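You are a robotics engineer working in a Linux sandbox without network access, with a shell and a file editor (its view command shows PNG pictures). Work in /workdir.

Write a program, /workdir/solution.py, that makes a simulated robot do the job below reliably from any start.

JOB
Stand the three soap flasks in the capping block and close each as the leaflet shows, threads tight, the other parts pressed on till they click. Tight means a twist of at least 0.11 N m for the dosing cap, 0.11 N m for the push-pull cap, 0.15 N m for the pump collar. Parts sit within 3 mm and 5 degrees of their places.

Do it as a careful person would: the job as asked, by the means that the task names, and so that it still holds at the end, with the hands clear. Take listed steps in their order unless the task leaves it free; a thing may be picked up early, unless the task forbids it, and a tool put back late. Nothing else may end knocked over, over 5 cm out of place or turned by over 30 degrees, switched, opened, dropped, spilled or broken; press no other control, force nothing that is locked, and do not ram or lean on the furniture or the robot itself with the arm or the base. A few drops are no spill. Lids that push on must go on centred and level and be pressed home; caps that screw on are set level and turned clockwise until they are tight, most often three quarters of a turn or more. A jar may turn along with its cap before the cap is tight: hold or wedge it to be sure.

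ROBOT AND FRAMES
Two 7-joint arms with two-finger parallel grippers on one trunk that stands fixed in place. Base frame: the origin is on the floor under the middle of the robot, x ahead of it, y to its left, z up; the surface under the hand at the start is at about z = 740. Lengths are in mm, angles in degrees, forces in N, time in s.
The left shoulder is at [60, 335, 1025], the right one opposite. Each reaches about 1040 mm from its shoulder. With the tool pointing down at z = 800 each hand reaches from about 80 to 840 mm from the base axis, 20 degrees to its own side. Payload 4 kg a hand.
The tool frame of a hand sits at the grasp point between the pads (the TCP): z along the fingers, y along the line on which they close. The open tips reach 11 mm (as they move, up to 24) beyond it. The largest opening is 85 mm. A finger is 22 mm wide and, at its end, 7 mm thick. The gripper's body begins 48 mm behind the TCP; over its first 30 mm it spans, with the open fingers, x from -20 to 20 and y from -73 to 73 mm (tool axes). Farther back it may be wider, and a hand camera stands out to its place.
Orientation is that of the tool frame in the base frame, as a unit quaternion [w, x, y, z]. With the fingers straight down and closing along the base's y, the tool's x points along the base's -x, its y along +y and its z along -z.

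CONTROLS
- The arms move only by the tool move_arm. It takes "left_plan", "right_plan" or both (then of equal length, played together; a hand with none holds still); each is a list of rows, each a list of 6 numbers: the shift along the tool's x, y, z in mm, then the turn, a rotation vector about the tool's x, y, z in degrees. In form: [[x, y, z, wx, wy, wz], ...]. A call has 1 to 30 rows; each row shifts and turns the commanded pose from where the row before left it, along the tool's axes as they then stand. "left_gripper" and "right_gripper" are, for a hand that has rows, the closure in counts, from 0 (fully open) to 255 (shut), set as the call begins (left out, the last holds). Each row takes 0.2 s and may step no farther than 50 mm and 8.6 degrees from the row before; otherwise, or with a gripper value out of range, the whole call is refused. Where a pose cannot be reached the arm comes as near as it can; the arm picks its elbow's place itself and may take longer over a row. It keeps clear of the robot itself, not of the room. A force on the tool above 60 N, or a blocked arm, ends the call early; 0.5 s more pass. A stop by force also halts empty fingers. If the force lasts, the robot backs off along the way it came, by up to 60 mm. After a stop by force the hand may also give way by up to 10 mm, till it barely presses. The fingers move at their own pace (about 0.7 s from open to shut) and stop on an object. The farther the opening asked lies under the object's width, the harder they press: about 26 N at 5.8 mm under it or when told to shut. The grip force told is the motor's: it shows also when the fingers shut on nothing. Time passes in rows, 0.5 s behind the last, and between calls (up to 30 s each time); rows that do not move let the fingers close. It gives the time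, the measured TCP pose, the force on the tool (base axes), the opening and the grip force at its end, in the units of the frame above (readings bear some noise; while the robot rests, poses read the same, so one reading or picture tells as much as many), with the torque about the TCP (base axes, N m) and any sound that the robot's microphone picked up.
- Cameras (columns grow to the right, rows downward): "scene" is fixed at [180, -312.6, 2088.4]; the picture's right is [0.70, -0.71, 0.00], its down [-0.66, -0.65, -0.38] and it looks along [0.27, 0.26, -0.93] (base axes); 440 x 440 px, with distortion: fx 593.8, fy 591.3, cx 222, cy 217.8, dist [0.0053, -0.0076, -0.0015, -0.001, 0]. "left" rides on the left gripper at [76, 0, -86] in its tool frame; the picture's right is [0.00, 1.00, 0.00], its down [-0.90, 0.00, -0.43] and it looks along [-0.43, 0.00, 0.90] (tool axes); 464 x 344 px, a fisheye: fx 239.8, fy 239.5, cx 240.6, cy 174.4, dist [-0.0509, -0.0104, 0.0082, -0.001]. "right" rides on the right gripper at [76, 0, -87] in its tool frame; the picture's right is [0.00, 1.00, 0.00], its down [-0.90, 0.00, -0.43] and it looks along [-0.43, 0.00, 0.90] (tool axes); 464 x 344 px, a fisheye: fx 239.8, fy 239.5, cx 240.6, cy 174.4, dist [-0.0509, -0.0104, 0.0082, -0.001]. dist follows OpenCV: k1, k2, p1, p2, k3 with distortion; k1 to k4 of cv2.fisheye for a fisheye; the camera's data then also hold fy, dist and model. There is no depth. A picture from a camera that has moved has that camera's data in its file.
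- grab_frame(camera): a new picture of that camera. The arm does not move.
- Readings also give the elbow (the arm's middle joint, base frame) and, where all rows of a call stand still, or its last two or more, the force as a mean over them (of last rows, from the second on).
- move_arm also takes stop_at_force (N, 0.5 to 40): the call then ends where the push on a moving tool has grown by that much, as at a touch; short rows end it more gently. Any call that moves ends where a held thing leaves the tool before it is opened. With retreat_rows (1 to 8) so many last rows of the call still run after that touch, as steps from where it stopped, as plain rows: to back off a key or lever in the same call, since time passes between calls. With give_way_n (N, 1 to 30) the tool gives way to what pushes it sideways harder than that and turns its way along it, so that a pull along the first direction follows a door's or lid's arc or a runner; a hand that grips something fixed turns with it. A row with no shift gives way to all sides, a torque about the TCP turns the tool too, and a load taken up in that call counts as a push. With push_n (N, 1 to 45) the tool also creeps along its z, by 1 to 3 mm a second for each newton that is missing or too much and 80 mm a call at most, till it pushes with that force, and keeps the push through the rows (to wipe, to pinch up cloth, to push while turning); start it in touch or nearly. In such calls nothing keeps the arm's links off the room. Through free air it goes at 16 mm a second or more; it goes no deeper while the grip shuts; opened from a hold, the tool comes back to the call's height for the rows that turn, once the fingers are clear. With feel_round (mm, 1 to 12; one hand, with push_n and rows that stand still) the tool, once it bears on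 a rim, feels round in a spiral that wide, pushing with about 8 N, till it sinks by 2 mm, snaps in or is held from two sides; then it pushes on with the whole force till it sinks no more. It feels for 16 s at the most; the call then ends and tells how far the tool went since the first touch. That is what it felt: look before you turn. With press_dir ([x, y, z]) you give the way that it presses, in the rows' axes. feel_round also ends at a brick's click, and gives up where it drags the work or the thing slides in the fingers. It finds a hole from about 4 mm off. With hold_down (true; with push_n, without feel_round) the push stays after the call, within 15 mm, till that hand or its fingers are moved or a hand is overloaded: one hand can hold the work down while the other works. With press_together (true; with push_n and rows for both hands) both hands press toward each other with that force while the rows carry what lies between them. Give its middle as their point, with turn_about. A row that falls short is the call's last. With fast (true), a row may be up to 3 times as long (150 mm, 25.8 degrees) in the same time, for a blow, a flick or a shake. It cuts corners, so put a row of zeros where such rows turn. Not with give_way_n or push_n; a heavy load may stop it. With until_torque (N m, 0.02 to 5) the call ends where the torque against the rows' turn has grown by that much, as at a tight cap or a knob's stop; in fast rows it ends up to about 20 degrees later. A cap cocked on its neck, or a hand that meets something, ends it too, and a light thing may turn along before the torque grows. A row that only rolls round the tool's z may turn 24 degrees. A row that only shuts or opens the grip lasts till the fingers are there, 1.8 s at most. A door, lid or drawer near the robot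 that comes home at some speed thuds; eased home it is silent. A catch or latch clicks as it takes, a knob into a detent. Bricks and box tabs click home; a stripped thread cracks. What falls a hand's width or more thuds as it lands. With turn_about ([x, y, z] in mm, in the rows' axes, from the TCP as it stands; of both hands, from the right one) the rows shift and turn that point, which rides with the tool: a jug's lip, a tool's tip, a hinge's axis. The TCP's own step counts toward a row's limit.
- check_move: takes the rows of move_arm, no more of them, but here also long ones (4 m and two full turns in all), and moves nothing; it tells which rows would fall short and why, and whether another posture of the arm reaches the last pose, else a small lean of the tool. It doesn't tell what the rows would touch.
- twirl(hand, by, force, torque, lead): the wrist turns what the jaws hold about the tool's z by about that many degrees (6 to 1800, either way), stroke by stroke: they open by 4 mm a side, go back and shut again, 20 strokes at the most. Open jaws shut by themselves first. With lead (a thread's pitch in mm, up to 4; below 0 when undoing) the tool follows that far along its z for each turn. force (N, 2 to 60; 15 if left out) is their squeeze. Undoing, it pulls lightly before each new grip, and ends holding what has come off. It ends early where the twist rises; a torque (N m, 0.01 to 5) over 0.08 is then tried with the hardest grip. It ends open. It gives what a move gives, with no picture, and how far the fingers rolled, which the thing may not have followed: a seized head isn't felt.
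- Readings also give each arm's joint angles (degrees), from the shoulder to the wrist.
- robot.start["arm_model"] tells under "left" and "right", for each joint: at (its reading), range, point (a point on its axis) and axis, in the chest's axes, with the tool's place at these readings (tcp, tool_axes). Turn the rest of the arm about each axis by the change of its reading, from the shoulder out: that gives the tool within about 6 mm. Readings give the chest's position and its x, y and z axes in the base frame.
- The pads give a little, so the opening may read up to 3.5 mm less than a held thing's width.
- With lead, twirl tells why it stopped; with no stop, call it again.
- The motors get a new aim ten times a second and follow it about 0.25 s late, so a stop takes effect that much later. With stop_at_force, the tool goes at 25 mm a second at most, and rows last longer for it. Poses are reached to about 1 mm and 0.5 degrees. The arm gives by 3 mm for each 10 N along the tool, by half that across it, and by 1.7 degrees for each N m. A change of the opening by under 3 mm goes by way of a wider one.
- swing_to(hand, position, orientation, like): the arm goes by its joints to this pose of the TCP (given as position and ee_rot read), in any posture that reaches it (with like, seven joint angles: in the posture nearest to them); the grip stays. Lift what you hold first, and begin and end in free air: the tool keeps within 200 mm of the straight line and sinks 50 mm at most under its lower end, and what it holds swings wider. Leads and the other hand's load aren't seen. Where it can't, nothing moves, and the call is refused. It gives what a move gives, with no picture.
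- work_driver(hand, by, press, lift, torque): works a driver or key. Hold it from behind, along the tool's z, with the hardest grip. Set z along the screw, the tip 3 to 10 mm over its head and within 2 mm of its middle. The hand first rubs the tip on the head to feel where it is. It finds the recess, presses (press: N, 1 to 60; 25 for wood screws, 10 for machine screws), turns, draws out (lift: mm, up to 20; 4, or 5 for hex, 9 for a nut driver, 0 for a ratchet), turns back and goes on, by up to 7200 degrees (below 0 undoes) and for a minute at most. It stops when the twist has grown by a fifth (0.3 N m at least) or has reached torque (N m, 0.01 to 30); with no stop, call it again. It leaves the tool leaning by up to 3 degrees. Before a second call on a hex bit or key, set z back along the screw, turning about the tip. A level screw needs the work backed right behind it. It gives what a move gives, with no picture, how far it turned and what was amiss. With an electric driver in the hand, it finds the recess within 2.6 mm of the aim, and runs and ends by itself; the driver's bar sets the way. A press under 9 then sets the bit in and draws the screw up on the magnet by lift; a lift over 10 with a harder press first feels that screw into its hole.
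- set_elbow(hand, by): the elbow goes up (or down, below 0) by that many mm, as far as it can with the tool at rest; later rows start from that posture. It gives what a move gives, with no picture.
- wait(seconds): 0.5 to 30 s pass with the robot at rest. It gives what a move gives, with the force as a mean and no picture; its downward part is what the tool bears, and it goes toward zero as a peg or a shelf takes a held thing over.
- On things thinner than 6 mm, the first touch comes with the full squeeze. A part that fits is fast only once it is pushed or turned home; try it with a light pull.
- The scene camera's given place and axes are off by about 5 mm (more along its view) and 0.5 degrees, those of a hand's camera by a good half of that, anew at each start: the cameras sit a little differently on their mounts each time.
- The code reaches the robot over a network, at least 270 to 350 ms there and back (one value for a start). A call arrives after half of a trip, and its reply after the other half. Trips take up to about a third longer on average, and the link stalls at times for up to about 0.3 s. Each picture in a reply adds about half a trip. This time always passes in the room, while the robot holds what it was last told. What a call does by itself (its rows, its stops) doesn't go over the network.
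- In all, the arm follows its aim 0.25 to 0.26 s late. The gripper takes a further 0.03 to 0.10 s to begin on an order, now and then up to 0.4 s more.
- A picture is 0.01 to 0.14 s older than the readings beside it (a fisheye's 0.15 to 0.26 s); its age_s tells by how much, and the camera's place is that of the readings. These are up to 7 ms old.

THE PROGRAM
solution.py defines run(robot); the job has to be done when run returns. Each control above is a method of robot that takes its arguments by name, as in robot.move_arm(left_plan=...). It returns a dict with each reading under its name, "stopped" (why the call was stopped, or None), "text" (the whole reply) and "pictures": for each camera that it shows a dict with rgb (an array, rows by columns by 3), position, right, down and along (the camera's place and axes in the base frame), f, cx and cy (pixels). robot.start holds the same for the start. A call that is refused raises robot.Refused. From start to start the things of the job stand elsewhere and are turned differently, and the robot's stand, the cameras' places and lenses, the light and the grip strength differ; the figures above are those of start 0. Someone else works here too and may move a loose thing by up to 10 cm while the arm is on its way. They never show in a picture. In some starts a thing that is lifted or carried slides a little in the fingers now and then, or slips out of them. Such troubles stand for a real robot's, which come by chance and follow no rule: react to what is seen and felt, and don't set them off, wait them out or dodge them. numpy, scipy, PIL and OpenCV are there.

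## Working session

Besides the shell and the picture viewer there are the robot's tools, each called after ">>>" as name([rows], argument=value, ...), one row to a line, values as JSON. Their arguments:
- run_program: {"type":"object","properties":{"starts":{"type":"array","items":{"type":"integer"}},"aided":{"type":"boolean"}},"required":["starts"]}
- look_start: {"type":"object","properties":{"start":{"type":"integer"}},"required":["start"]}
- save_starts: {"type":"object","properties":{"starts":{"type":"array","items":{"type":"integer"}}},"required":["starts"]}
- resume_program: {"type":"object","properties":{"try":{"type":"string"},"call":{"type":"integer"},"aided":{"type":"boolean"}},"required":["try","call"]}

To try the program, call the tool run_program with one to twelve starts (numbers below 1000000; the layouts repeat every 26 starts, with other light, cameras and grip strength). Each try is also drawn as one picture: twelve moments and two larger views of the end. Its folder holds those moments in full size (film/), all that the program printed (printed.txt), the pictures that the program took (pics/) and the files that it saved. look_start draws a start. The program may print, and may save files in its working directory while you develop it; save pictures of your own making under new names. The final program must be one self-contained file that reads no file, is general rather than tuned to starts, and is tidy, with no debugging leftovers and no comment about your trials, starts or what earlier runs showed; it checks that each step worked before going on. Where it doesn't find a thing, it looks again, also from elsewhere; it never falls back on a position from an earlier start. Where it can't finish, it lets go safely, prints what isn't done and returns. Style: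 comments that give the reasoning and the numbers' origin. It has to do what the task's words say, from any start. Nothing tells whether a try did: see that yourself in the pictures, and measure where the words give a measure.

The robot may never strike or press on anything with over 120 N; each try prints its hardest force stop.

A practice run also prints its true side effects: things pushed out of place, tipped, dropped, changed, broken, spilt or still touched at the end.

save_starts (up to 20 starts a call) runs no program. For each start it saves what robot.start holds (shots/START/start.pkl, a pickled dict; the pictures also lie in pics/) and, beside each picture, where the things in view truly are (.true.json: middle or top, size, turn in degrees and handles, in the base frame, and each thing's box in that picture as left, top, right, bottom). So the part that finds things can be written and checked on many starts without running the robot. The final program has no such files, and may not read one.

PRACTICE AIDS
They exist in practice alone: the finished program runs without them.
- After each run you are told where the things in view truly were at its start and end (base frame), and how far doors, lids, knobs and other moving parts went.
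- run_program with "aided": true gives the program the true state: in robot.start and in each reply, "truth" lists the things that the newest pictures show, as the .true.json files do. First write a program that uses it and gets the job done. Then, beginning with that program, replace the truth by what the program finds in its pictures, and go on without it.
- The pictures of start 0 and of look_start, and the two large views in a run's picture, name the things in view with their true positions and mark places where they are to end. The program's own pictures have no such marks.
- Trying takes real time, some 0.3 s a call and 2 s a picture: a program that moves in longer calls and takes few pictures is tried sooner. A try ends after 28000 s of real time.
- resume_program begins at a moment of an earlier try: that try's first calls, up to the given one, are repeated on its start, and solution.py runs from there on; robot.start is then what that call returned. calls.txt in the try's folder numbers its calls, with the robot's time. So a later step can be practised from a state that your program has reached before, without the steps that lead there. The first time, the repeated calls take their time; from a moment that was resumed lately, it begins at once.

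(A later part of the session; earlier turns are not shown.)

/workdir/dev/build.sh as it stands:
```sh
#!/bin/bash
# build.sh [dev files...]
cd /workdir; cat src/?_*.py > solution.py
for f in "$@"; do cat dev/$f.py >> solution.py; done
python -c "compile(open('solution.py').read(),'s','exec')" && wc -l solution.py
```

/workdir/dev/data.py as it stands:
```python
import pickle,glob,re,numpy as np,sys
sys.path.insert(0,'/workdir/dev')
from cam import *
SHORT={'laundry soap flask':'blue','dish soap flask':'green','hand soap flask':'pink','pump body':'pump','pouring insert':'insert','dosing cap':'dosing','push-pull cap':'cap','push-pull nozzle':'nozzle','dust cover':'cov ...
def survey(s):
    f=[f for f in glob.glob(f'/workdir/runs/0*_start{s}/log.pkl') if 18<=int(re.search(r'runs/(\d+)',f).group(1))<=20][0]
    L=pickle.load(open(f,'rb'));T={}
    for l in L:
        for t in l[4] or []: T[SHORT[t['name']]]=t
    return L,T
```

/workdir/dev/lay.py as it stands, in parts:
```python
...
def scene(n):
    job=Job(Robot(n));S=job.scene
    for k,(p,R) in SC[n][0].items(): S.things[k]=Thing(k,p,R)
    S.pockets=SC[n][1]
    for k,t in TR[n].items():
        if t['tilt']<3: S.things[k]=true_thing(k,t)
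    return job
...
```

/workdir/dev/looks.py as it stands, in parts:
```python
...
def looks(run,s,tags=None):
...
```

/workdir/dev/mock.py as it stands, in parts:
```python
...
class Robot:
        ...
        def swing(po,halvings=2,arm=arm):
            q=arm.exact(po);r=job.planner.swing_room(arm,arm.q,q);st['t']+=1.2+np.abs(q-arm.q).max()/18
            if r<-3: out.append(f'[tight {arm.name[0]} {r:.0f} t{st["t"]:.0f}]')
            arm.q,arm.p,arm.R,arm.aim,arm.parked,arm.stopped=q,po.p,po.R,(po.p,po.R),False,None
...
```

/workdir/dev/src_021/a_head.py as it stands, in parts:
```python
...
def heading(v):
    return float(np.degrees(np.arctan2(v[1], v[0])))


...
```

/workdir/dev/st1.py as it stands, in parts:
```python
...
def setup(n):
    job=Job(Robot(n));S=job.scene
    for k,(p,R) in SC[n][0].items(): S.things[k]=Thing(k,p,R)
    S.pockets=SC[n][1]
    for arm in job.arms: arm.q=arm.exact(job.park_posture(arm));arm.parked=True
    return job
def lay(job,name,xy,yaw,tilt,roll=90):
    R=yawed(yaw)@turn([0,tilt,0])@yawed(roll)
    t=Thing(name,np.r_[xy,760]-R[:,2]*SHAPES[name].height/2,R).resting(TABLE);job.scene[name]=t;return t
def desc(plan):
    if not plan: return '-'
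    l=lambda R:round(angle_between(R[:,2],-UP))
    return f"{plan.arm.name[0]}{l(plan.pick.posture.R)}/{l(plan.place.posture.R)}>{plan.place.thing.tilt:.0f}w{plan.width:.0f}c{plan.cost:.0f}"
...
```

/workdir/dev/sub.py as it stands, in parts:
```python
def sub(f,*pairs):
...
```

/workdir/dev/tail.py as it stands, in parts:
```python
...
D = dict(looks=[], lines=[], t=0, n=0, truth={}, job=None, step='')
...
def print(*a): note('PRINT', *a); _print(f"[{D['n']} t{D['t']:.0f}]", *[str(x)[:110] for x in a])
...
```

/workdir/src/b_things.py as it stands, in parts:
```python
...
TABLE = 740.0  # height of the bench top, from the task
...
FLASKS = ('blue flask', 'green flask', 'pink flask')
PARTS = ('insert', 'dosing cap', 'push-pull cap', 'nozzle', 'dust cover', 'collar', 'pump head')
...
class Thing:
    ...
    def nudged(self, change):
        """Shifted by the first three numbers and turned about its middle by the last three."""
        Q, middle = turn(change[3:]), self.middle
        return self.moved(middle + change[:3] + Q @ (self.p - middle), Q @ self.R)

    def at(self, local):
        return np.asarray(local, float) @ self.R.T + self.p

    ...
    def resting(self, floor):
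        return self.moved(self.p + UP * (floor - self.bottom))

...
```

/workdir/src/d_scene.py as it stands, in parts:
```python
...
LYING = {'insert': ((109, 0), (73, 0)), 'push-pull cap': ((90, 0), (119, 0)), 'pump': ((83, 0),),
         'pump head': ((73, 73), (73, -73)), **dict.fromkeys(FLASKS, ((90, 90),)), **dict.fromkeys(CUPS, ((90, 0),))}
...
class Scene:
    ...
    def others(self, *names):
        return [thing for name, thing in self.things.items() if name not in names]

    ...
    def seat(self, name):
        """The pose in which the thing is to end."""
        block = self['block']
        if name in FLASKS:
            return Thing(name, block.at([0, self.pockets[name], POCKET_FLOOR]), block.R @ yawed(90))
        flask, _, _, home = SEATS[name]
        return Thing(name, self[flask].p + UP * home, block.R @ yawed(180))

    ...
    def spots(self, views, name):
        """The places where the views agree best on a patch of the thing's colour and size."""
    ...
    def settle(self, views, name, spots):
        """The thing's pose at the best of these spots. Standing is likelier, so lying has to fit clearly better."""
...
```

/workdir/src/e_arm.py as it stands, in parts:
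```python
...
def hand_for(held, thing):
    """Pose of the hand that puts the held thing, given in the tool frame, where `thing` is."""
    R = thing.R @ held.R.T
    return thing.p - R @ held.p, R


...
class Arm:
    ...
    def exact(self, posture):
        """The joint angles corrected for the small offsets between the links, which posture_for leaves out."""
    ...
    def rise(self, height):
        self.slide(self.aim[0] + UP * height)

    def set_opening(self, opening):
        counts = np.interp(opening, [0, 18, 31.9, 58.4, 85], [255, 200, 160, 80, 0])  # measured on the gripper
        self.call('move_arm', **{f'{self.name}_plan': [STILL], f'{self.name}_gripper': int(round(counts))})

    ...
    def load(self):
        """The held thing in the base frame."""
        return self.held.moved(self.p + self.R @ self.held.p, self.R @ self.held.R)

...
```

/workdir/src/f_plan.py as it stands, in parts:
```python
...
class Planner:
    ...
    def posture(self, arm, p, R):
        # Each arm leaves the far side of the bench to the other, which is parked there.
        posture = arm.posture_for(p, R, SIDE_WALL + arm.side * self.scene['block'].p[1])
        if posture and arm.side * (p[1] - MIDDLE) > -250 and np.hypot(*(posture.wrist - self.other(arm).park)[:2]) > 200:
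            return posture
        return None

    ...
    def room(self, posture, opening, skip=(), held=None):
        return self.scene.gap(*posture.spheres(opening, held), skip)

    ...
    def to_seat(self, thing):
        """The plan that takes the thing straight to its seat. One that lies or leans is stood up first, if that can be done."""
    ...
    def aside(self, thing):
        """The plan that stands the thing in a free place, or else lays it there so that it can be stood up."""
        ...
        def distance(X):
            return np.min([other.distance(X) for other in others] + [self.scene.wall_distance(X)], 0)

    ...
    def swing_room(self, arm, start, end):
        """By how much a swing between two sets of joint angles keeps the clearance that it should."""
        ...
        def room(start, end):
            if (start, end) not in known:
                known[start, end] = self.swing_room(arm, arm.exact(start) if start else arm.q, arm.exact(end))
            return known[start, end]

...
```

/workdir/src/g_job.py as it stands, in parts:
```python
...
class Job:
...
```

```bash
cd /workdir; cat dev/looks.py dev/sub.py dev/st1.py dev/x5.py dev/tail.py; ls runs | tail -15
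```

```text
import os;os.environ['OMP_NUM_THREADS']=os.environ['OPENBLAS_NUM_THREADS']='1'
from vis import *
import glob
cv2.setNumThreads(1)
def looks(run,s,tags=None):
    L=pickle.load(open(f'/workdir/runs/{run}_start{s}/looks.pkl','rb'));cams={}
    last={l['arm']:l for l in L}
    for l in L:
        if tags and l['tag'] not in tags: continue
        pic=dict(l['pic']);pic['rgb']=cv2.imdecode(pic['rgb'],1)
        if l['arm'] not in cams:
            c=cams[l['arm']]=Camera(pic);c.mount=last[l['arm']]['mount'];c.cast=last[l['arm']]['cast']
        l['view']=View(cams[l['arm']],pic,l['p'],l['R'],l['opening']);l['s']=s
        S=Scene();S.mounted=l['mounted'];S.pockets=l['pockets']
        for k,(p,R,m) in l['scene'].items(): S.things[k]=Thing(k,p,R);S[k].match=m
        l['S']=S
        yield l
def starts(run): return sorted(int(f.split('start')[1].split('/')[0]) for f in glob.glob(f'/workdir/runs/{run}_start*/looks.pkl'))
def examined(run,s):
    "groups of close-ups on one thing"
    grp=[]
    for l in looks(run,s):
        if l['tag']=='close_ups':
            v=l['view'];sight=v.hand_R@unit(np.array([-0.2,0,1]))
            l['name']=min(ORDER,key=lambda n:angle_between(l['S'][n].middle-v.given_p,sight)+.1*abs(np.linalg.norm(l['S'][n].middle-v.given_p)-180-SHAPES[n].height))
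            if grp and not(np.allclose(grp[0]['S'][grp[0]['name']].p,l['S'][l['name']].p) and len(grp)<4): yield grp;grp=[]
            grp.append(l)
        elif grp: yield grp;grp=[]
    if grp: yield grp
def sub(f,*pairs):
    f='/workdir/src/'+f+'.py';s=open(f).read()
    for a,b in pairs:
        if isinstance(a,tuple):
            i=s.index(a[0]);j=s.index(a[1],i) if a[1] else len(s);s=s[:i]+b+s[j:]
        else:
            assert a in s,(f,a);s=s.replace(a,b)
    open(f,'w').write(s)
"plans for a thing put in a given attitude"
from mock import *
def setup(n):
    job=Job(Robot(n));S=job.scene
    for k,(p,R) in SC[n][0].items(): S.things[k]=Thing(k,p,R)
    S.pockets=SC[n][1]
    for arm in job.arms: arm.q=arm.exact(job.park_posture(arm));arm.parked=True
    return job
def lay(job,name,xy,yaw,tilt,roll=90):
    R=yawed(yaw)@turn([0,tilt,0])@yawed(roll)
    t=Thing(name,np.r_[xy,760]-R[:,2]*SHAPES[name].height/2,R).resting(TABLE);job.scene[name]=t;return t
def desc(plan):
    if not plan: return '-'
    l=lambda R:round(angle_between(R[:,2],-UP))
    return f"{plan.arm.name[0]}{l(plan.pick.posture.R)}/{l(plan.place.posture.R)}>{plan.place.thing.tilt:.0f}w{plan.width:.0f}c{plan.cost:.0f}"
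if __name__=='__main__':
    job=setup(0);P=job.planner
    for name,tilt,roll in [('insert',109,90),('insert',73,90),('insert',180,0),('push-pull cap',119,90),('push-pull cap',90,90),('pump head',73,73),('pump head',180,0),('nozzle',90,90),('collar',90,0),('dosing cap',90,0),('blue flask',90,90),('pump',106,90),('pump',83,90)]:
        if len(sys.argv)>1 and name not in sys.argv[1:]: continue
        xy=P.free_spots(job.scene[name])[0][1][:2];old=job.scene[name];t0=time.time();out=[]
        for yaw in (180,90,0):
            t=lay(job,name,xy,yaw,tilt,roll);out.append(desc(P.to_seat(t) or P.aside(t)))
        print(name,tilt,xy,out,'%.0fs'%(time.time()-t0));job.scene[name]=old


# ======== experiment: only some steps, with drops
PINK = ['pink flask', 'pump', 'collar', 'pump head']
CASES = {493.5: (PINK, ['pump head']), 538.5: (PINK, ['pump head']), 432.4: (PINK, ['pump head']), 415.9: (PINK, ['askew']),
         438.5: (['blue flask', 'insert'], ['insert']), 508.3: (['green flask', 'push-pull cap'], ['push-pull cap'] * 2)}
_set_on = Job.set_on
def _drop(job, arm, seat):
    if seat.name == 'pump head' and 'askew' in D['todo']:
        D['todo'].remove('askew'); seat = seat.moved(R=seat.R @ yawed(100))
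    if seat.name in D['todo']:
        D['todo'].remove(seat.name)
        p, R = hand_for(arm.held, seat); goal = job.reach(arm, p + UP * (job.scene.entry(seat.name) + 30), R)
        job.park(job.arms[arm is job.arms[0]])
        route = job.planner.route(arm, goal); u = np.random.default_rng(int(arm.p[0]) + D['n']).uniform(.2, .9)
        arm.swing(arm.posture_at(arm.q + u * (arm.exact(route[0]) - arm.q)))
        print('DROP', seat.name, arm.load().p)
        held, arm.held = arm.held, None; arm.set_opening(arm.opening + 8); arm.held = held; arm.set_opening(0)
    return _set_on(job, arm, seat)
Job.set_on = _drop
Scene.next = property(lambda S: next((n for n in D['steps'] if n not in S.mounted), None))
_do0, _mount0 = Job.do, Job.mount
def _do(job):
    x = job.arms[0].robot.start['left_position'][0]
    steps, todo = CASES[min(CASES, key=lambda k: abs(k - x))]; D['steps'], D['todo'] = steps, list(todo)
    _do0(job)
Job.do = _do
Job.mount = lambda job, name: name in D['steps'] and _mount0(job, name)


# ======== DEV ONLY
import pickle, sys, time, traceback
np.set_printoptions(precision=1, suppress=True, linewidth=200)
LONG = {'laundry soap flask': 'blue flask', 'dish soap flask': 'green flask', 'hand soap flask': 'pink flask', 'pump body': 'pump',
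        'pouring insert': 'insert', 'push-pull nozzle': 'nozzle', 'pump collar': 'collar', 'closure board': 'board', 'closure leaflet': 'leaflet'}
D = dict(looks=[], lines=[], t=0, n=0, truth={}, job=None, step='')
def note(*a): D['lines'].append(f"{D['n']} t{D['t']:.0f} " + ' '.join(str(x) for x in a))
def true_thing(n, t):
    c = np.array(t['centre'], float); R = yawed(t['yaw'])
    if n == 'pump head': R = yawed(t['yaw'] - 90); c = c - R @ [9.5, 0, 0]
    if n == 'board': return Thing(n, [c[0], c[1], 740], yawed(t['yaw'] + 90))
    if n == 'leaflet': R = yawed(t['yaw'] + 90); return Thing(n, np.r_[c[:2], 740] - R @ [96, 0, 0], R)
    return Thing(n, np.r_[c[:2], c[2] - SHAPES[n].height / 2 if t['tilt'] > 1 else t['foot_top_z'][0]], R)
class Spy:
    def __init__(s, robot): s.r = robot; s.Refused = robot.Refused; s.start = robot.start
    def __getattr__(s, k):
        def f(**a):
            D['n'] += 1
            try: r = getattr(s.r, k)(**a)
            except s.Refused as e: note('REFUSED', k, e); raise
            if k == 'grab_frame':
                D['pic'] = r['pictures'][a['camera']]; D['seen'] = {LONG.get(t['name'], t['name']): t for t in r.get('truth') or []}; D['truth'].update(D['seen'])
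                return r
            D['t'] = r['t']; h = a.get('hand') or ('left' if 'left_plan' in a else 'right')
            fr = sys._getframe(); who = []
            while fr:
                if fr.f_code.co_name not in ('f', 'call', 'follow', 'swing', 'slide') and not fr.f_code.co_name.startswith('_'): who.append(fr.f_code.co_name)
                fr = fr.f_back
            arm = D['job'].arms[h == 'right']
            note(' .', k[:2], h[0], '<'.join(who[:2]), len(a.get(h + '_plan', [])), r[h + '_position'], 'e', np.array(r[h + '_position']) - arm.aim[0], 'F', r[h + '_contact_force'], 'Tz', r[h + '_wrist_torque'][2],
                 'w', r[h + '_gripper_width'], r[h + '_gripper_force'], r.get('heard', ''), str(r['stopped'] or '')[:110], '' if 'like' not in a or np.abs(np.array(a['like']) - r[h + '_joint angles']).max() < 10 else ('POSTURE', np.array(a['like']), r[h + '_joint angles']))
            return r
        return f
_look0 = Arm.look
def _look(arm):
    v = _look0(arm); tag = sys._getframe(1).f_code.co_name; S = D['job'].scene; pic = dict(D['pic'])
    pic['rgb'] = cv2.imencode('.png', pic['rgb'])[1]
    D['looks'].append(dict(tag=tag, step=D['step'], n=D['n'], arm=arm.name, pic=pic, p=arm.p, R=arm.R, opening=arm.opening, truth=D['seen'], mount=arm.camera.mount, cast=arm.camera.cast,
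                           held=arm.held and (arm.held.name, arm.held.p, arm.held.R), scene={k: (t.p, t.R, t.match) for k, t in S.things.items()}, mounted=list(S.mounted), pockets=S.pockets))
    n = arm.held.name if arm.held else D['step']
    if n in D['seen'] and n in S.things and tag != 'overview':
        t = D['seen'][n]; b = arm.load() if arm.held else S[n]; e = true_thing(n, t).p - b.p if t['tilt'] < 30 else np.array(t['centre']) - b.middle
        note('LOOK', tag, n, 'true-belief', e, 'tool', e @ arm.R, 'tilt', t['tilt'], 'yaw', t['yaw'], 'foot', t['foot_top_z'][0])
    return v
Arm.look = _look
def _wrap(cls, name, before=None, after=None):
    f = getattr(cls, name)
    def _g(s, *a, **k):
        if before: before(s, *a)
        r = f(s, *a, **k)
        if after: after(s, r, *a)
        return r
    setattr(cls, name, _g)
def _step(job, name): D['step'] = name; note('== MOUNT', name)
_wrap(Job, 'mount', _step)
def _plan(job, plan):
    D['step'] = plan.held.name
    note('PICK', plan.held.name, plan.arm.name, 'lean %.0f/%.0f cost %.0f open %.0f' % (angle_between(plan.pick.posture.R[:, 2], -UP), angle_between(plan.place.posture.R[:, 2], -UP), plan.cost, plan.pick.opening), 'from', plan.pick.thing.p, 'tilt %.0f' % plan.pick.thing.tilt, 'to', plan.place.thing.p, 'held', plan.held.p)
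_wrap(Job, 'pick', _plan)
def _tracked(S, r, name, *a):
    t = D['seen'].get(name) if 'seen' in D else None
    note('TRACK', name, r and ('match %.2f' % r.match), (r and t and t['tilt'] < 30) and ('err', r.p - true_thing(name, t).p))
_wrap(Scene, 'track', None, _tracked)
_wrap(Job, 'resistance', None, lambda job, r, *a: note('TORQUE %.2f' % r))
_wrap(Job, 'twist', None, lambda job, r, *a: abs(r) > 6 and note('TWIST %.0f' % r))
_print = print
def print(*a): note('PRINT', *a); _print(f"[{D['n']} t{D['t']:.0f}]", *[str(x)[:110] for x in a])
_init0 = Job.__init__
def _init(job, robot): D['job'] = job; _init0(job, robot)
Job.__init__ = _init
_run0 = run
def run(robot):
    t0 = time.process_time()
    try: _run0(Spy(robot))
    except Exception: print(traceback.format_exc()[-100:]); note(traceback.format_exc())
    finally:
        note('END cpu %.0f' % (time.process_time() - t0))
        open('trace.txt', 'w').write('\n'.join(D['lines']) + '\n'); pickle.dump(D['looks'], open('looks.pkl', 'wb'))
030_start18
030_start2
030_start5
031_start104
031_start105
031_start106
031_start107
031_start108
031_start109
031_start110
031_start111
031_start112
031_start113
031_start114
031_start115
```

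```bash
cd /workdir; cat runs/031_start113/printed.txt | cut -c1-220 | head -60; cat dev/tr.sh; cat dev/v3.py
```

```text
[56 t222] blue flask: the nozzle is not where it was
[121 t408] green flask: the green flask slipped out of the fingers
[154 t506] green flask: the green flask is not where it was
[192 t614] green flask: the fingers closed to 0 mm, which is not the green flask
[230 t730] green flask: the fingers closed to 0 mm, which is not the green flask
[266 t821] green flask: the green flask is not where it was
[352 t1082] green flask: the fingers closed to 34 mm, which is not the green flask
[385 t1179] green flask: the green flask is not where it was
[423 t1282] green flask: the fingers closed to 0 mm, which is not the green flask
[461 t1394] green flask: the fingers closed to 0 mm, which is not the green flask
[543 t1650] green flask: nowhere to be seen: green flask
[544 t1656] Not done: green flask, pink flask, insert, dosing cap, push-pull cap, nozzle, dust cover, pump, collar, pump h
#!/bin/bash
# tr.sh run start from to
awk -v a=$3 -v b=$4 '$1+0>=a && $1+0<=b' /workdir/runs/$1_start$2/trace.txt | sed 's/stopped in row \([0-9]*\) ([a-z]* hand): /STOP\1 /; s/the force on the tool changed.*/force/; s/  */ /g; s/, / /g; s/true-belief/tb/' | cut -c1-${5:-170}
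"v3.py run start name [n0 n1]: close-ups of a thing, one row per examine"
from looks import *
ims=[]
for spec in sys.argv[1:]:
    run,s,name,n0,n1=(spec.split(':')+['0','9999'])[:5]
    for l in looks(run,int(s),['close_ups']):
        if not int(n0)<=l['n']<=int(n1): continue
        v=l['view'];t=l['S'][name]
        sight=v.hand_R@unit(np.array([-0.2,0,1]))
        if angle_between(t.middle-v.given_p,sight)>3: continue
        tr=l['truth'].get(name,{})
        ims.append(show.label(crop(v,t,n=130,draw=False),f"{s} {l['n']} t{tr.get('tilt')}"))
show.save(ims,8)
```

```bash
cd /workdir/dev; cat > e.py <<'E'
from sub import sub
sub('d_scene',("**dict.fromkeys(FLASKS, ((90, 90),))","**dict.fromkeys(FLASKS, ((90, 90), (90, 0)))"))
E
python3 e.py; cd ..; dev/build.sh tail; cat dev/vis.py | head -30; cd dev; cat > ev9.py <<'E'
from looks import *
import time
np.set_printoptions(precision=1,suppress=True,linewidth=200)
name='green flask'
d=lambda t:f"{t.middle} tilt{t.tilt:.0f} hd{heading(t.R[:,2]):.0f} m{t.match:.2f}"
grp=[]
L=[l for l in looks('031',113) if l['n']>120]
i=0
while i<len(L):
    tag=L[i]['tag'];j=i
    while j<len(L) and L[j]['tag']==tag and j-i<(8 if tag=='overview' else 4): j+=1
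    G=L[i:j];i=j
    if tag not in('overview','close_ups'): continue
    S=G[-1]['S'];views=[l['view'] for l in G];tr=[l['truth'][name] for l in G if name in l['truth']]
    t0=time.time()
    if tag=='overview':
        S.things.pop(name,None);sp=S.spots(views,name);t=S.settle(views,name,sp)
    else:
        sp=[S[name].heart];t=S.settle(views,name,sp)
    print(G[0]['n'],tag,len(G),'spots',np.array(sp)[:,:2].tolist(),'true',tr and (tr[-1]['centre'],tr[-1]['tilt'],tr[-1]['yaw']),'\n    up',d(S.debug[0]),'| fallen',d(S.debug[1]),'%.0fs'%(time.time()-t0))
E
python3 ev9.py
```

```text
2099 solution.py
import sys;sys.path.insert(0,'/workdir/dev')
from data import *
import show,time,os
exec(''.join(open(f'/workdir/src/{f}.py').read() for f in ('a_head','b_things','c_vision','d_scene')))
np.set_printoptions(precision=2,suppress=True,linewidth=170)
NAME={'blue':'blue flask','green':'green flask','pink':'pink flask','pump':'pump','insert':'insert','dosing':'dosing cap','cap':'push-pull cap','nozzle':'nozzle','cover':'dust cover','collar':'collar','head':'pump head','board':'board','leaflet':'leaflet'}
def qR(q): return Rotation.from_quat([q[1],q[2],q[3],q[0]]).as_matrix()
def mkviews(L,cams=None,bal=True):
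    cams=cams or {};V=[]
    for n,c,p,r,T in L:
        if c=='scene': continue
        if c not in cams: cams[c]=Camera(p)
        v=View(cams[c],p,np.array(r[c+'_position']),qR(r[c+'_ee_rot']),r[c+'_gripper_width']);v.name=n;v.hand=c;v.truth={NAME[SHORT[t['name']]]:t for t in T or []};V.append(v)
    if bal:
        for c in cams: balance(cams[c],[v for v in V if v.hand==c])
    return V,cams
def true_thing(n,t):
    c=np.array(t['centre'],float);R=yawed(t['yaw'])
    if n=='pump head': R=yawed(t['yaw']-90); c=c-R@[9.5,0,0]
    if n=='board': return Thing(n,[c[0],c[1],740],yawed(t['yaw']+90))
    if n=='leaflet': R=yawed(t['yaw']+90); return Thing(n,np.r_[c[:2],740]-R@[96,0,0],R)
    return Thing(n,np.r_[c[:2],t['foot_top_z'][0]],R)
def load(s):
    L,T=survey(s);V,cams=mkviews(L)
    return V,cams,{NAME[k]:t for k,t in T.items()}
def crop(v,t,half=None,n=150,mode='rgb',draw=True):
    o=Outline(v,t,0);half=half or 0.75*max(t.shape.height,2*t.shape.radius)
    g=np.linspace(-half,half,n);X,Y=np.meshgrid(g,g)
    P=o.eye+np.dstack([X,Y,np.full_like(X,o.range)])@o.axes.T
    uv=v.pixels(P).astype('f4')
126 overview 8 spots [[788.0, 436.0], [836.0, 476.0]] true ([817.0, 459.0, 766.0], 90, 129.0) 
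    up [789.6 437.2 800. ] tilt0 hd0 m0.38 | fallen [817.2 459.3 766. ] tilt90 hd39 m0.79 3s
145 close_ups 4 spots [[789.6453763932567, 437.24087515437367]] true ([817.0, 459.0, 766.0], 90, 129.0) 
    up [794.1 439.4 800. ] tilt0 hd0 m0.27 | fallen [817.9 459.2 766. ] tilt90 hd40 m0.72 2s
159 overview 8 spots [[788.0, 436.0], [836.0, 476.0]] true ([817.0, 459.0, 766.0], 90, 129.0) 
    up [789.6 437.  800. ] tilt0 hd0 m0.38 | fallen [817.2 459.2 766. ] tilt90 hd39 m0.79 3s
178 close_ups 4 spots [[789.61610428212, 436.9536553396323]] true ([817.0, 459.0, 766.0], 90, 129.0) 
    up [794.4 439.9 800. ] tilt0 hd0 m0.27 | fallen [817.9 459.5 766. ] tilt90 hd40 m0.72 2s
197 overview 8 spots [[788.0, 436.0], [836.0, 476.0]] true ([817.0, 459.0, 766.0], 90, 129.0) 
    up [790.4 438.2 800. ] tilt0 hd0 m0.37 | fallen [816.8 459.2 766. ] tilt90 hd39 m0.75 3s
216 close_ups 4 spots [[790.3606784911466, 438.2261998081283]] true ([817.0, 459.0, 766.0], 90, 129.0) 
    up [794.4 438.5 800. ] tilt0 hd0 m0.26 | fallen [818.1 459.4 766. ] tilt90 hd39 m0.72 2s
235 overview 8 spots [[788.0, 436.0], [836.0, 476.0]] true ([817.0, 459.0, 766.0], 90, 129.0) 
    up [789.9 437.2 800. ] tilt0 hd0 m0.38 | fallen [816.8 459.3 766. ] tilt90 hd39 m0.78 3s
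254 close_ups 4 spots [[789.8527616988729, 437.18338989799554]] true ([817.0, 459.0, 766.0], 90, 129.0) 
    up [794.3 437.7 800. ] tilt0 hd0 m0.26 | fallen [818.2 459.8 766. ] tilt90 hd39 m0.73 2s
271 overview 8 spots [[788.0, 436.0], [836.0, 476.0]] true ([817.0, 459.0, 766.0], 90, 129.0) 
    up [790.  437.2 800. ] tilt0 hd0 m0.37 | fallen [817.4 459.2 766. ] tilt90 hd39 m0.79 3s
290 close_ups 4 spots [[789.9719256595455, 437.21305861967005]] true ([817.0, 459.0, 766.0], 90, 129.0) 
    up [795.2 439.2 800. ] tilt0 hd0 m0.23 | fallen [817.8 459.4 766. ] tilt90 hd39 m0.72 2s
299 overview 8 spots [[784.0, 432.0], [836.0, 476.0]] true ([817.0, 459.0, 766.0], 90, 129.0) 
    up [783.6 435.  800. ] tilt0 hd0 m0.38 | fallen [817.1 458.6 766. ] tilt90 hd39 m0.74 3s
318 close_ups 4 spots [[788.4605263950107, 436.44688142976906]] true ([817.0, 459.0, 766.0], 90, 129.0) 
    up [789.5 441.6 800. ] tilt0 hd0 m0.16 | fallen [818.1 458.2 766. ] tilt90 hd39 m0.71 2s
327 overview 4 spots [[784.0, 432.0], [836.0, 480.0]] true ([817.0, 459.0, 766.0], 90, 129.0) 
    up [784.6 427.7 800. ] tilt0 hd0 m0.35 | fallen [816.2 460.3 766. ] tilt90 hd40 m0.77 3s
338 close_ups 4 spots [[788.7817069297997, 436.47982166838057]] true ([817.0, 459.0, 766.0], 90, 129.0) 
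    up [793.9 437.6 800. ] tilt0 hd0 m0.24 | fallen [817.9 459.6 766. ] tilt90 hd39 m0.72 2s
357 overview 8 spots [[788.0, 432.0], [840.0, 472.0]] true ([819.0, 456.0, 766.0], 90, -53.0) 
    up [791.6 434.7 800. ] tilt0 hd0 m0.37 | fallen [819.3 455.5 766. ] tilt90 hd37 m0.77 3s
376 close_ups 4 spots [[791.5983192316838, 434.73703532069663]] true ([819.0, 456.0, 766.0], 90, -53.0) 
    up [794.1 436.8 800. ] tilt0 hd0 m0.27 | fallen [820.7 455.9 766. ] tilt90 hd37 m0.73 2s
390 overview 8 spots [[788.0, 432.0], [840.0, 472.0]] true ([819.0, 456.0, 766.0], 90, -53.0) 
    up [791.5 435.  800. ] tilt0 hd0 m0.38 | fallen [819.3 455.7 766. ] tilt90 hd37 m0.78 3s
409 close_ups 4 spots [[791.4980081186874, 434.9505857377649]] true ([819.0, 456.0, 766.0], 90, -53.0) 
    up [793.8 436.9 800. ] tilt0 hd0 m0.28 | fallen [820.5 455.9 766. ] tilt90 hd37 m0.71 2s
428 overview 8 spots [[788.0, 432.0], [840.0, 472.0]] true ([819.0, 456.0, 766.0], 90, -53.0) 
    up [791.4 434.7 800. ] tilt0 hd0 m0.38 | fallen [819.4 455.5 766. ] tilt90 hd36 m0.80 3s
447 close_ups 4 spots [[791.3647427744368, 434.73565775399]] true ([819.0, 456.0, 766.0], 90, -53.0) 
    up [795.2 438.1 800. ] tilt0 hd0 m0.25 | fallen [820.4 455.4 766. ] tilt90 hd37 m0.72 2s
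466 overview 8 spots [[788.0, 432.0], [836.0, 472.0]] true ([819.0, 456.0, 766.0], 90, -53.0) 
    up [791.7 436.1 800. ] tilt0 hd0 m0.37 | fallen [818.9 456.2 766. ] tilt90 hd37 m0.79 3s
485 close_ups 4 spots [[791.6677718473608, 436.12207122360707]] true ([819.0, 456.0, 766.0], 90, -53.0) 
    up [795. 438. 800.] tilt0 hd0 m0.24 | fallen [820.3 455.4 766. ] tilt90 hd37 m0.72 2s
494 overview 8 spots [[784.0, 428.0], [840.0, 472.0]] true ([819.0, 456.0, 766.0], 90, -53.0) 
    up [784.5 432.5 800. ] tilt0 hd0 m0.35 | fallen [819.  454.7 766. ] tilt90 hd37 m0.75 3s
513 close_ups 4 spots [[789.6666535478024, 434.0432135824982]] true ([819.0, 456.0, 766.0], 90, -53.0) 
    up [795.9 436.  800. ] tilt0 hd0 m0.24 | fallen [820.2 455.6 766. ] tilt90 hd37 m0.70 3s
524 overview 4 spots [[784.0, 428.0], [840.0, 476.0]] true ([819.0, 456.0, 766.0], 90, -53.0) 
    up [785.8 424.5 800. ] tilt0 hd0 m0.31 | fallen [818.6 456.6 766. ] tilt90 hd37 m0.76 3s
535 close_ups 4 spots [[790.0612482466657, 434.0195253108459]] true ([819.0, 456.0, 766.0], 90, -53.0) 
    up [796.2 436.3 800. ] tilt0 hd0 m0.25 | fallen [820.1 455.5 766. ] tilt90 hd37 m0.72 2s
```

```bash
cd /workdir/dev; cat > e.py <<'E'
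from sub import sub
sub('f_plan',("""        attitudes = LYING[thing.name] if thing.name == 'pump head' else [(90, LYING[thing.name][0][1] + end) for end in (0, 180)]
""","""        attitudes = LYING[thing.name]
        if thing.name != 'pump head':  # laid level, it tips on to its resting side by itself
            attitudes = sorted({(90, roll + end) for _, roll in attitudes for end in (0, 180)})
"""))
E
python3 e.py; cd ..; dev/build.sh tail; cd dev; cat > st2.py <<'E'
from st1 import *
job=setup(0);P=job.planner;name='green flask'
for n in FLASKS+PARTS:
    if n!=name: job.scene.things.pop(n)
print(job.scene['block'].p, job.scene['board'].p, job.scene['leaflet'].p)
for roll in (0,90):
  for xy in ((818,459),(700,380),(480,300),(470,50),(400,-300),(800,-300),(850,100),(560,-450)):
    t0=time.time();out=[]
    for yaw in range(0,360,45):
        t=lay(job,name,xy,yaw,90,roll)
        if min(o.distance(t.at(t.shape.points)).min() for o in job.scene.others(name))<0: out.append('x');continue
        out.append(desc(P.to_seat(t) or P.aside(t)))
    print(roll,xy,' '.join(out),'%.0fs'%(time.time()-t0))
E
python3 st2.py
```

```text
2101 solution.py
[611.6 100.5 740. ] [ 634.1 -197.1  740. ] [773.3  48.7 740. ]
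0 (818, 459) l18/18>90w34c17 l18/18>90w34c18 - l44/46>0w34c21 l34/56>0w34c23 l44/46>0w34c20 - l40/40>90w34c19 4s
0 (700, 380) l0/0>90w34c11 l0/0>90w34c10 l44/46>0w34c22 l44/46>0w34c20 l44/46>0w34c19 l44/46>0w34c20 l44/46>0w34c19 l0/0>90w34c10 5s
0 (480, 300) l44/46>0w34c17 l44/46>0w34c17 l44/46>0w34c17 l0/0>90w34c8 l0/0>90w34c8 l44/46>0w34c19 l44/46>0w34c17 l34/56>0w34c19 4s
0 (470, 50) l34/56>0w34c20 l44/46>0w34c17 l44/46>0w34c18 r44/46>0w34c16 r44/46>0w34c18 l44/46>0w34c17 r44/46>0w34c17 r44/46>0w34c17 4s
0 (400, -300) r44/46>0w34c18 r44/46>0w34c18 r44/46>0w34c18 r0/0>90w34c6 r0/0>90w34c9 r0/0>90w34c9 r0/0>90w34c9 r0/0>90w34c9 4s
0 (800, -300) r18/18>90w34c15 r18/18>90w34c16 - r18/18>90w34c13 r18/18>90w34c20 r18/18>90w34c18 - r18/18>90w34c19 4s
0 (850, 100) x x x x x x x x 0s
0 (560, -450) - r44/46>0w34c20 r44/46>0w34c20 r44/46>0w34c24 - - r40/40>90w34c19 - 3s
90 (818, 459) l18/18>90w52c26 l18/18>90w52c27 - l44/46>0w52c30 l44/46>0w52c31 l44/46>0w52c28 - l40/40>90w52c28 3s
90 (700, 380) l0/0>90w52c20 l0/0>90w52c18 l44/46>0w52c31 l44/46>0w52c29 l44/46>0w52c27 l44/46>0w52c28 l44/46>0w52c28 l0/0>90w52c19 4s
90 (480, 300) l44/46>0w52c26 l44/46>0w52c26 l44/46>0w52c26 l54/36>0w52c32 l0/0>90w52c17 l44/46>0w52c28 l44/46>0w52c26 l34/56>0w52c33 4s
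90 (470, 50) l34/56>0w52c28 l34/56>0w52c28 l44/46>0w52c27 r44/46>0w52c25 r44/46>0w52c27 l44/46>0w52c26 r44/46>0w52c26 r34/56>0w52c28 4s
90 (400, -300) r34/56>0w52c29 r44/46>0w52c27 r44/46>0w52c27 r0/0>90w52c15 r0/0>90w52c18 r0/0>90w52c18 r0/0>90w52c18 r0/0>90w52c18 4s
90 (800, -300) r18/18>90w52c23 r18/18>90w52c25 - r18/18>90w52c24 r18/18>90w52c31 r18/18>90w52c27 - r18/18>90w52c27 4s
90 (850, 100) x x x x x x x x 0s
90 (560, -450) - r44/46>0w52c29 r44/46>0w52c29 r44/46>0w52c29 - - r40/40>90w52c29 - 3s
```

```bash
cd /workdir; cat > dev/x7.py <<'E'


# ======== experiment: flasks only, each toppled once
_set_on = Job.set_on
D['todo'] = list(FLASKS)
def _drop(job, arm, seat):
    if seat.name in D['todo']:
        D['todo'].remove(seat.name)
        rng = np.random.default_rng(int(arm.p[0]) + D['n']); load = arm.load()
        for _ in range(200):
            about = load.R[:, rng.integers(2)] * rng.choice([-1, 1])
            t = load.nudged(np.r_[rng.uniform(-40, 40, 2), 0, about * rng.uniform(25, 40)]).resting(TABLE + 25)
            goal = job.planner.posture(arm, *hand_for(arm.held, t))
            if goal and job.planner.room(goal, 60, [seat.name], arm.held) > 15 and job.planner.swing_room(arm, arm.q, arm.exact(goal)) > -5:
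                arm.swing(goal); break
        print('DROP', seat.name, arm.load().p, round(arm.load().tilt))
        held, arm.held = arm.held, None; arm.set_opening(arm.opening + 25); arm.rise(60); arm.held = held; arm.set_opening(0)
    return _set_on(job, arm, seat)
Job.set_on = _drop
_mount0 = Job.mount
Job.mount = lambda job, name: name in FLASKS and _mount0(job, name)
E
dev/build.sh tail x7
```

```text
2122 solution.py
```

>>> run_program(starts=[113,2,7,20], aided=true)

```text
start 113: the program ran to its end; ended at 956 s after 310 calls; force stops 0; side effects: none; picture: runs/032_start113/film.png
truly, at the start (base frame, mm): laundry soap flask middle [420.0, 357.0, 800.0], turned -125.0 degrees; dish soap flask middle [760.0, 431.0, 800.0], turned -143.0 degrees; hand soap flask middle [597.0, 453.0, 800.0], turned -94.0 degrees; pump body middle [701.0, -309.0, 811.0], turned -90.0 degrees; pouring insert middle [696.0, 27.0, 753.0], turned 49.0 degrees; dosing cap middle [435.0, -168.0, 760.0], turned 16.0 degrees; push-pull cap middle [535.0, -388.0, 758.0], turned 151.0 degrees; push-pull nozzle middle [615.0, 40.0, 757.0], turned -147.0 degrees; dust cover middle [857.0, -158.0, 754.0], turned 52.0 degrees; pump collar middle [461.0, 88.0, 749.0], turned -27.0 degrees; pump head middle [693.0, -446.0, 752.0], turned -65.0 degrees; closure board middle [633.0, -247.0, 789.0], turned -90.0 degrees; closure leaflet middle [864.0, 112.0, 873.0], turned -89.0 degrees
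truly, at the end (base frame, mm): laundry soap flask middle [610.0, 135.0, 808.0], turned -86.0 degrees; dish soap flask middle [610.0, 51.0, 808.0], turned 90.0 degrees; hand soap flask middle [611.0, -36.0, 808.0], turned 89.0 degrees; pump body middle [701.0, -309.0, 811.0], turned -90.0 degrees; pouring insert middle [696.0, 27.0, 753.0], turned 49.0 degrees; dosing cap middle [435.0, -168.0, 760.0], turned 16.0 degrees; push-pull cap middle [535.0, -388.0, 758.0], turned 151.0 degrees; push-pull nozzle middle [481.0, 0.0, 749.0], turned -149.0 degrees; dust cover middle [857.0, -158.0, 754.0], turned 52.0 degrees; pump collar middle [461.0, 88.0, 749.0], turned -27.0 degrees; pump head middle [693.0, -446.0, 752.0], turned -65.0 degrees; closure board middle [633.0, -247.0, 789.0], turned -90.0 degrees
[58 t227] blue flask: the nozzle is not where it was
[111 t394] DROP blue flask [386.2 409.8 772.6] 29
[114 t398] blue flask: the blue flask slipped out of the fingers
[158 t528] DROP green flask [751.6 439.1 778.2] 32
[161 t533] green flask: the green flask slipped out of the fingers
[239 t755] DROP pink flask [599.  527.3 780.2] 36
[242 t760] pink flask: the pink flask slipped out of the fingers
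[310 t956] The three flasks stand in the block and are closed.

start 2: the program ran to its end; ended at 912 s after 303 calls; force stops 0; side effects: none; picture: runs/032_start2/film.png
truly, at the start (base frame, mm): laundry soap flask middle [758.0, 361.0, 800.0], turned -147.0 degrees; dish soap flask middle [698.0, 189.0, 800.0], turned 116.0 degrees; hand soap flask middle [621.0, 321.0, 800.0], turned -78.0 degrees; pump body middle [701.0, -359.0, 811.0], turned -90.0 degrees; pouring insert middle [491.0, -368.0, 753.0], turned -46.0 degrees; dosing cap middle [699.0, -121.0, 760.0], turned 37.0 degrees; push-pull cap middle [653.0, -484.0, 758.0], turned 162.0 degrees; push-pull nozzle middle [486.0, -297.0, 749.0], turned 99.0 degrees; dust cover middle [466.0, -60.0, 754.0], turned -56.0 degrees; pump collar middle [856.0, -193.0, 749.0], turned 6.0 degrees; pump head middle [606.0, -351.0, 762.0], turned 104.0 degrees; closure board middle [633.0, -297.0, 789.0], turned -90.0 degrees
truly, at the end (base frame, mm): laundry soap flask middle [610.0, 85.0, 808.0], turned 91.0 degrees; dish soap flask middle [610.0, 0.0, 808.0], turned 87.0 degrees; hand soap flask middle [610.0, -85.0, 808.0], turned -90.0 degrees; pump body middle [701.0, -359.0, 811.0], turned -90.0 degrees; pouring insert middle [491.0, -368.0, 753.0], turned -46.0 degrees; dosing cap middle [699.0, -121.0, 760.0], turned 37.0 degrees; push-pull cap middle [653.0, -484.0, 758.0], turned 162.0 degrees; push-pull nozzle middle [486.0, -297.0, 749.0], turned 99.0 degrees; dust cover middle [466.0, -60.0, 754.0], turned -56.0 degrees; pump collar middle [856.0, -193.0, 749.0], turned 6.0 degrees; pump head middle [606.0, -351.0, 762.0], turned 104.0 degrees; closure board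 middle [633.0, -297.0, 789.0], turned -90.0 degrees
[30 t104] DROP blue flask [807.4 363.1 779.4] 34
[33 t109] blue flask: the blue flask slipped out of the fingers
[128 t398] DROP green flask [698.2 168.7 775.9] 26
[131 t403] green flask: the green flask slipped out of the fingers
[175 t523] DROP pink flask [592.5 324.3 777. ] 29
[178 t528] pink flask: the pink flask slipped out of the fingers
[211 t641] pink flask: the pink flask is not where it was
[303 t911] The three flasks stand in the block and are closed.

start 7: the program ran to its end; ended at 518 s after 174 calls; force stops 0; side effects: none; picture: runs/032_start7/film.png
truly, at the start (base frame, mm): laundry soap flask middle [670.0, 291.0, 800.0], turned -74.0 degrees; dish soap flask middle [518.0, 162.0, 800.0], turned 177.0 degrees; hand soap flask middle [674.0, 401.0, 800.0], turned 179.0 degrees; pump body middle [751.0, -359.0, 811.0], turned -90.0 degrees; pouring insert middle [702.0, -286.0, 763.0], turned 34.0 degrees; dosing cap middle [837.0, -266.0, 760.0], turned 93.0 degrees; push-pull cap middle [529.0, 47.0, 758.0], turned -120.0 degrees; push-pull nozzle middle [481.0, -322.0, 749.0], turned -137.0 degrees; dust cover middle [849.0, -332.0, 754.0], turned 27.0 degrees; pump collar middle [769.0, -103.0, 749.0], turned -167.0 degrees; pump head middle [513.0, -251.0, 752.0], turned 27.0 degrees; closure board middle [683.0, -297.0, 789.0], turned -90.0 degrees
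truly, at the end (base frame, mm): laundry soap flask middle [661.0, 84.0, 808.0], turned -89.0 degrees; dish soap flask middle [661.0, -1.0, 808.0], turned -87.0 degrees; hand soap flask middle [661.0, -85.0, 808.0], turned 88.0 degrees; pump body middle [751.0, -359.0, 811.0], turned -90.0 degrees; pouring insert middle [702.0, -286.0, 763.0], turned 34.0 degrees; dosing cap middle [837.0, -266.0, 760.0], turned 93.0 degrees; push-pull cap middle [529.0, 47.0, 758.0], turned -120.0 degrees; push-pull nozzle middle [481.0, -322.0, 749.0], turned -137.0 degrees; dust cover middle [849.0, -332.0, 754.0], turned 27.0 degrees; pump collar middle [769.0, -103.0, 749.0], turned -167.0 degrees; pump head middle [513.0, -251.0, 752.0], turned 27.0 degrees; closure board middle [683.0, -297.0, 789.0], turned -90.0 degrees
[41 t128] DROP blue flask [658.2 333.5 772.3] 26
[44 t132] blue flask: the blue flask slipped out of the fingers
[86 t262] DROP green flask [507.  105.6 773.9] 31
[89 t267] green flask: the green flask slipped out of the fingers
[132 t394] DROP pink flask [658.  411.9 773.3] 31
[135 t398] pink flask: the pink flask slipped out of the fingers
[174 t518] The three flasks stand in the block and are closed.

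start 20: the program ran to its end; ended at 848 s after 274 calls; force stops 0; side effects: none; picture: runs/032_start20/film.png
truly, at the start (base frame, mm): laundry soap flask middle [472.0, 56.0, 800.0], turned -101.0 degrees; dish soap flask middle [699.0, 246.0, 800.0], turned -124.0 degrees; hand soap flask middle [614.0, 201.0, 800.0], turned -145.0 degrees; pump body middle [701.0, -359.0, 811.0], turned -90.0 degrees; pouring insert middle [514.0, -200.0, 753.0], turned -137.0 degrees; dosing cap middle [388.0, -278.0, 760.0], turned -135.0 degrees; push-pull cap middle [612.0, -339.0, 768.0], turned 123.0 degrees; dust cover middle [695.0, -254.0, 764.0], turned 123.0 degrees; pump collar middle [762.0, -462.0, 749.0], turned -89.0 degrees; pump head middle [700.0, -45.0, 752.0], turned 32.0 degrees; closure board middle [633.0, -297.0, 789.0], turned -90.0 degrees
truly, at the end (base frame, mm): laundry soap flask middle [611.0, 85.0, 808.0], turned -88.0 degrees; dish soap flask middle [611.0, 0.0, 808.0], turned 90.0 degrees; hand soap flask middle [610.0, -85.0, 808.0], turned -90.0 degrees; pump body middle [701.0, -359.0, 811.0], turned -90.0 degrees; pouring insert middle [514.0, -200.0, 753.0], turned -137.0 degrees; dosing cap middle [388.0, -278.0, 760.0], turned -135.0 degrees; push-pull cap middle [612.0, -339.0, 768.0], turned 123.0 degrees; push-pull nozzle middle [719.0, -124.0, 749.0], turned 135.0 degrees; dust cover middle [695.0, -254.0, 764.0], turned 123.0 degrees; pump collar middle [762.0, -462.0, 749.0], turned -89.0 degrees; pump head middle [700.0, -45.0, 752.0], turned 32.0 degrees; closure board middle [633.0, -297.0, 789.0], turned -90.0 degrees
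[39 t141] blue flask: the blue flask slid so far that the fingers hold it by another part
[73 t246] DROP blue flask [418.7  92.3 772.8] 29
[76 t250] blue flask: the blue flask slipped out of the fingers
[120 t382] DROP green flask [705.4 297.  780.1] 35
[123 t386] green flask: the green flask slipped out of the fingers
[231 t729] DROP pink flask [535.4 212.7 771.9] 27
[234 t734] pink flask: the pink flask slipped out of the fingers
[274 t848] The three flasks stand in the block and are closed.
```

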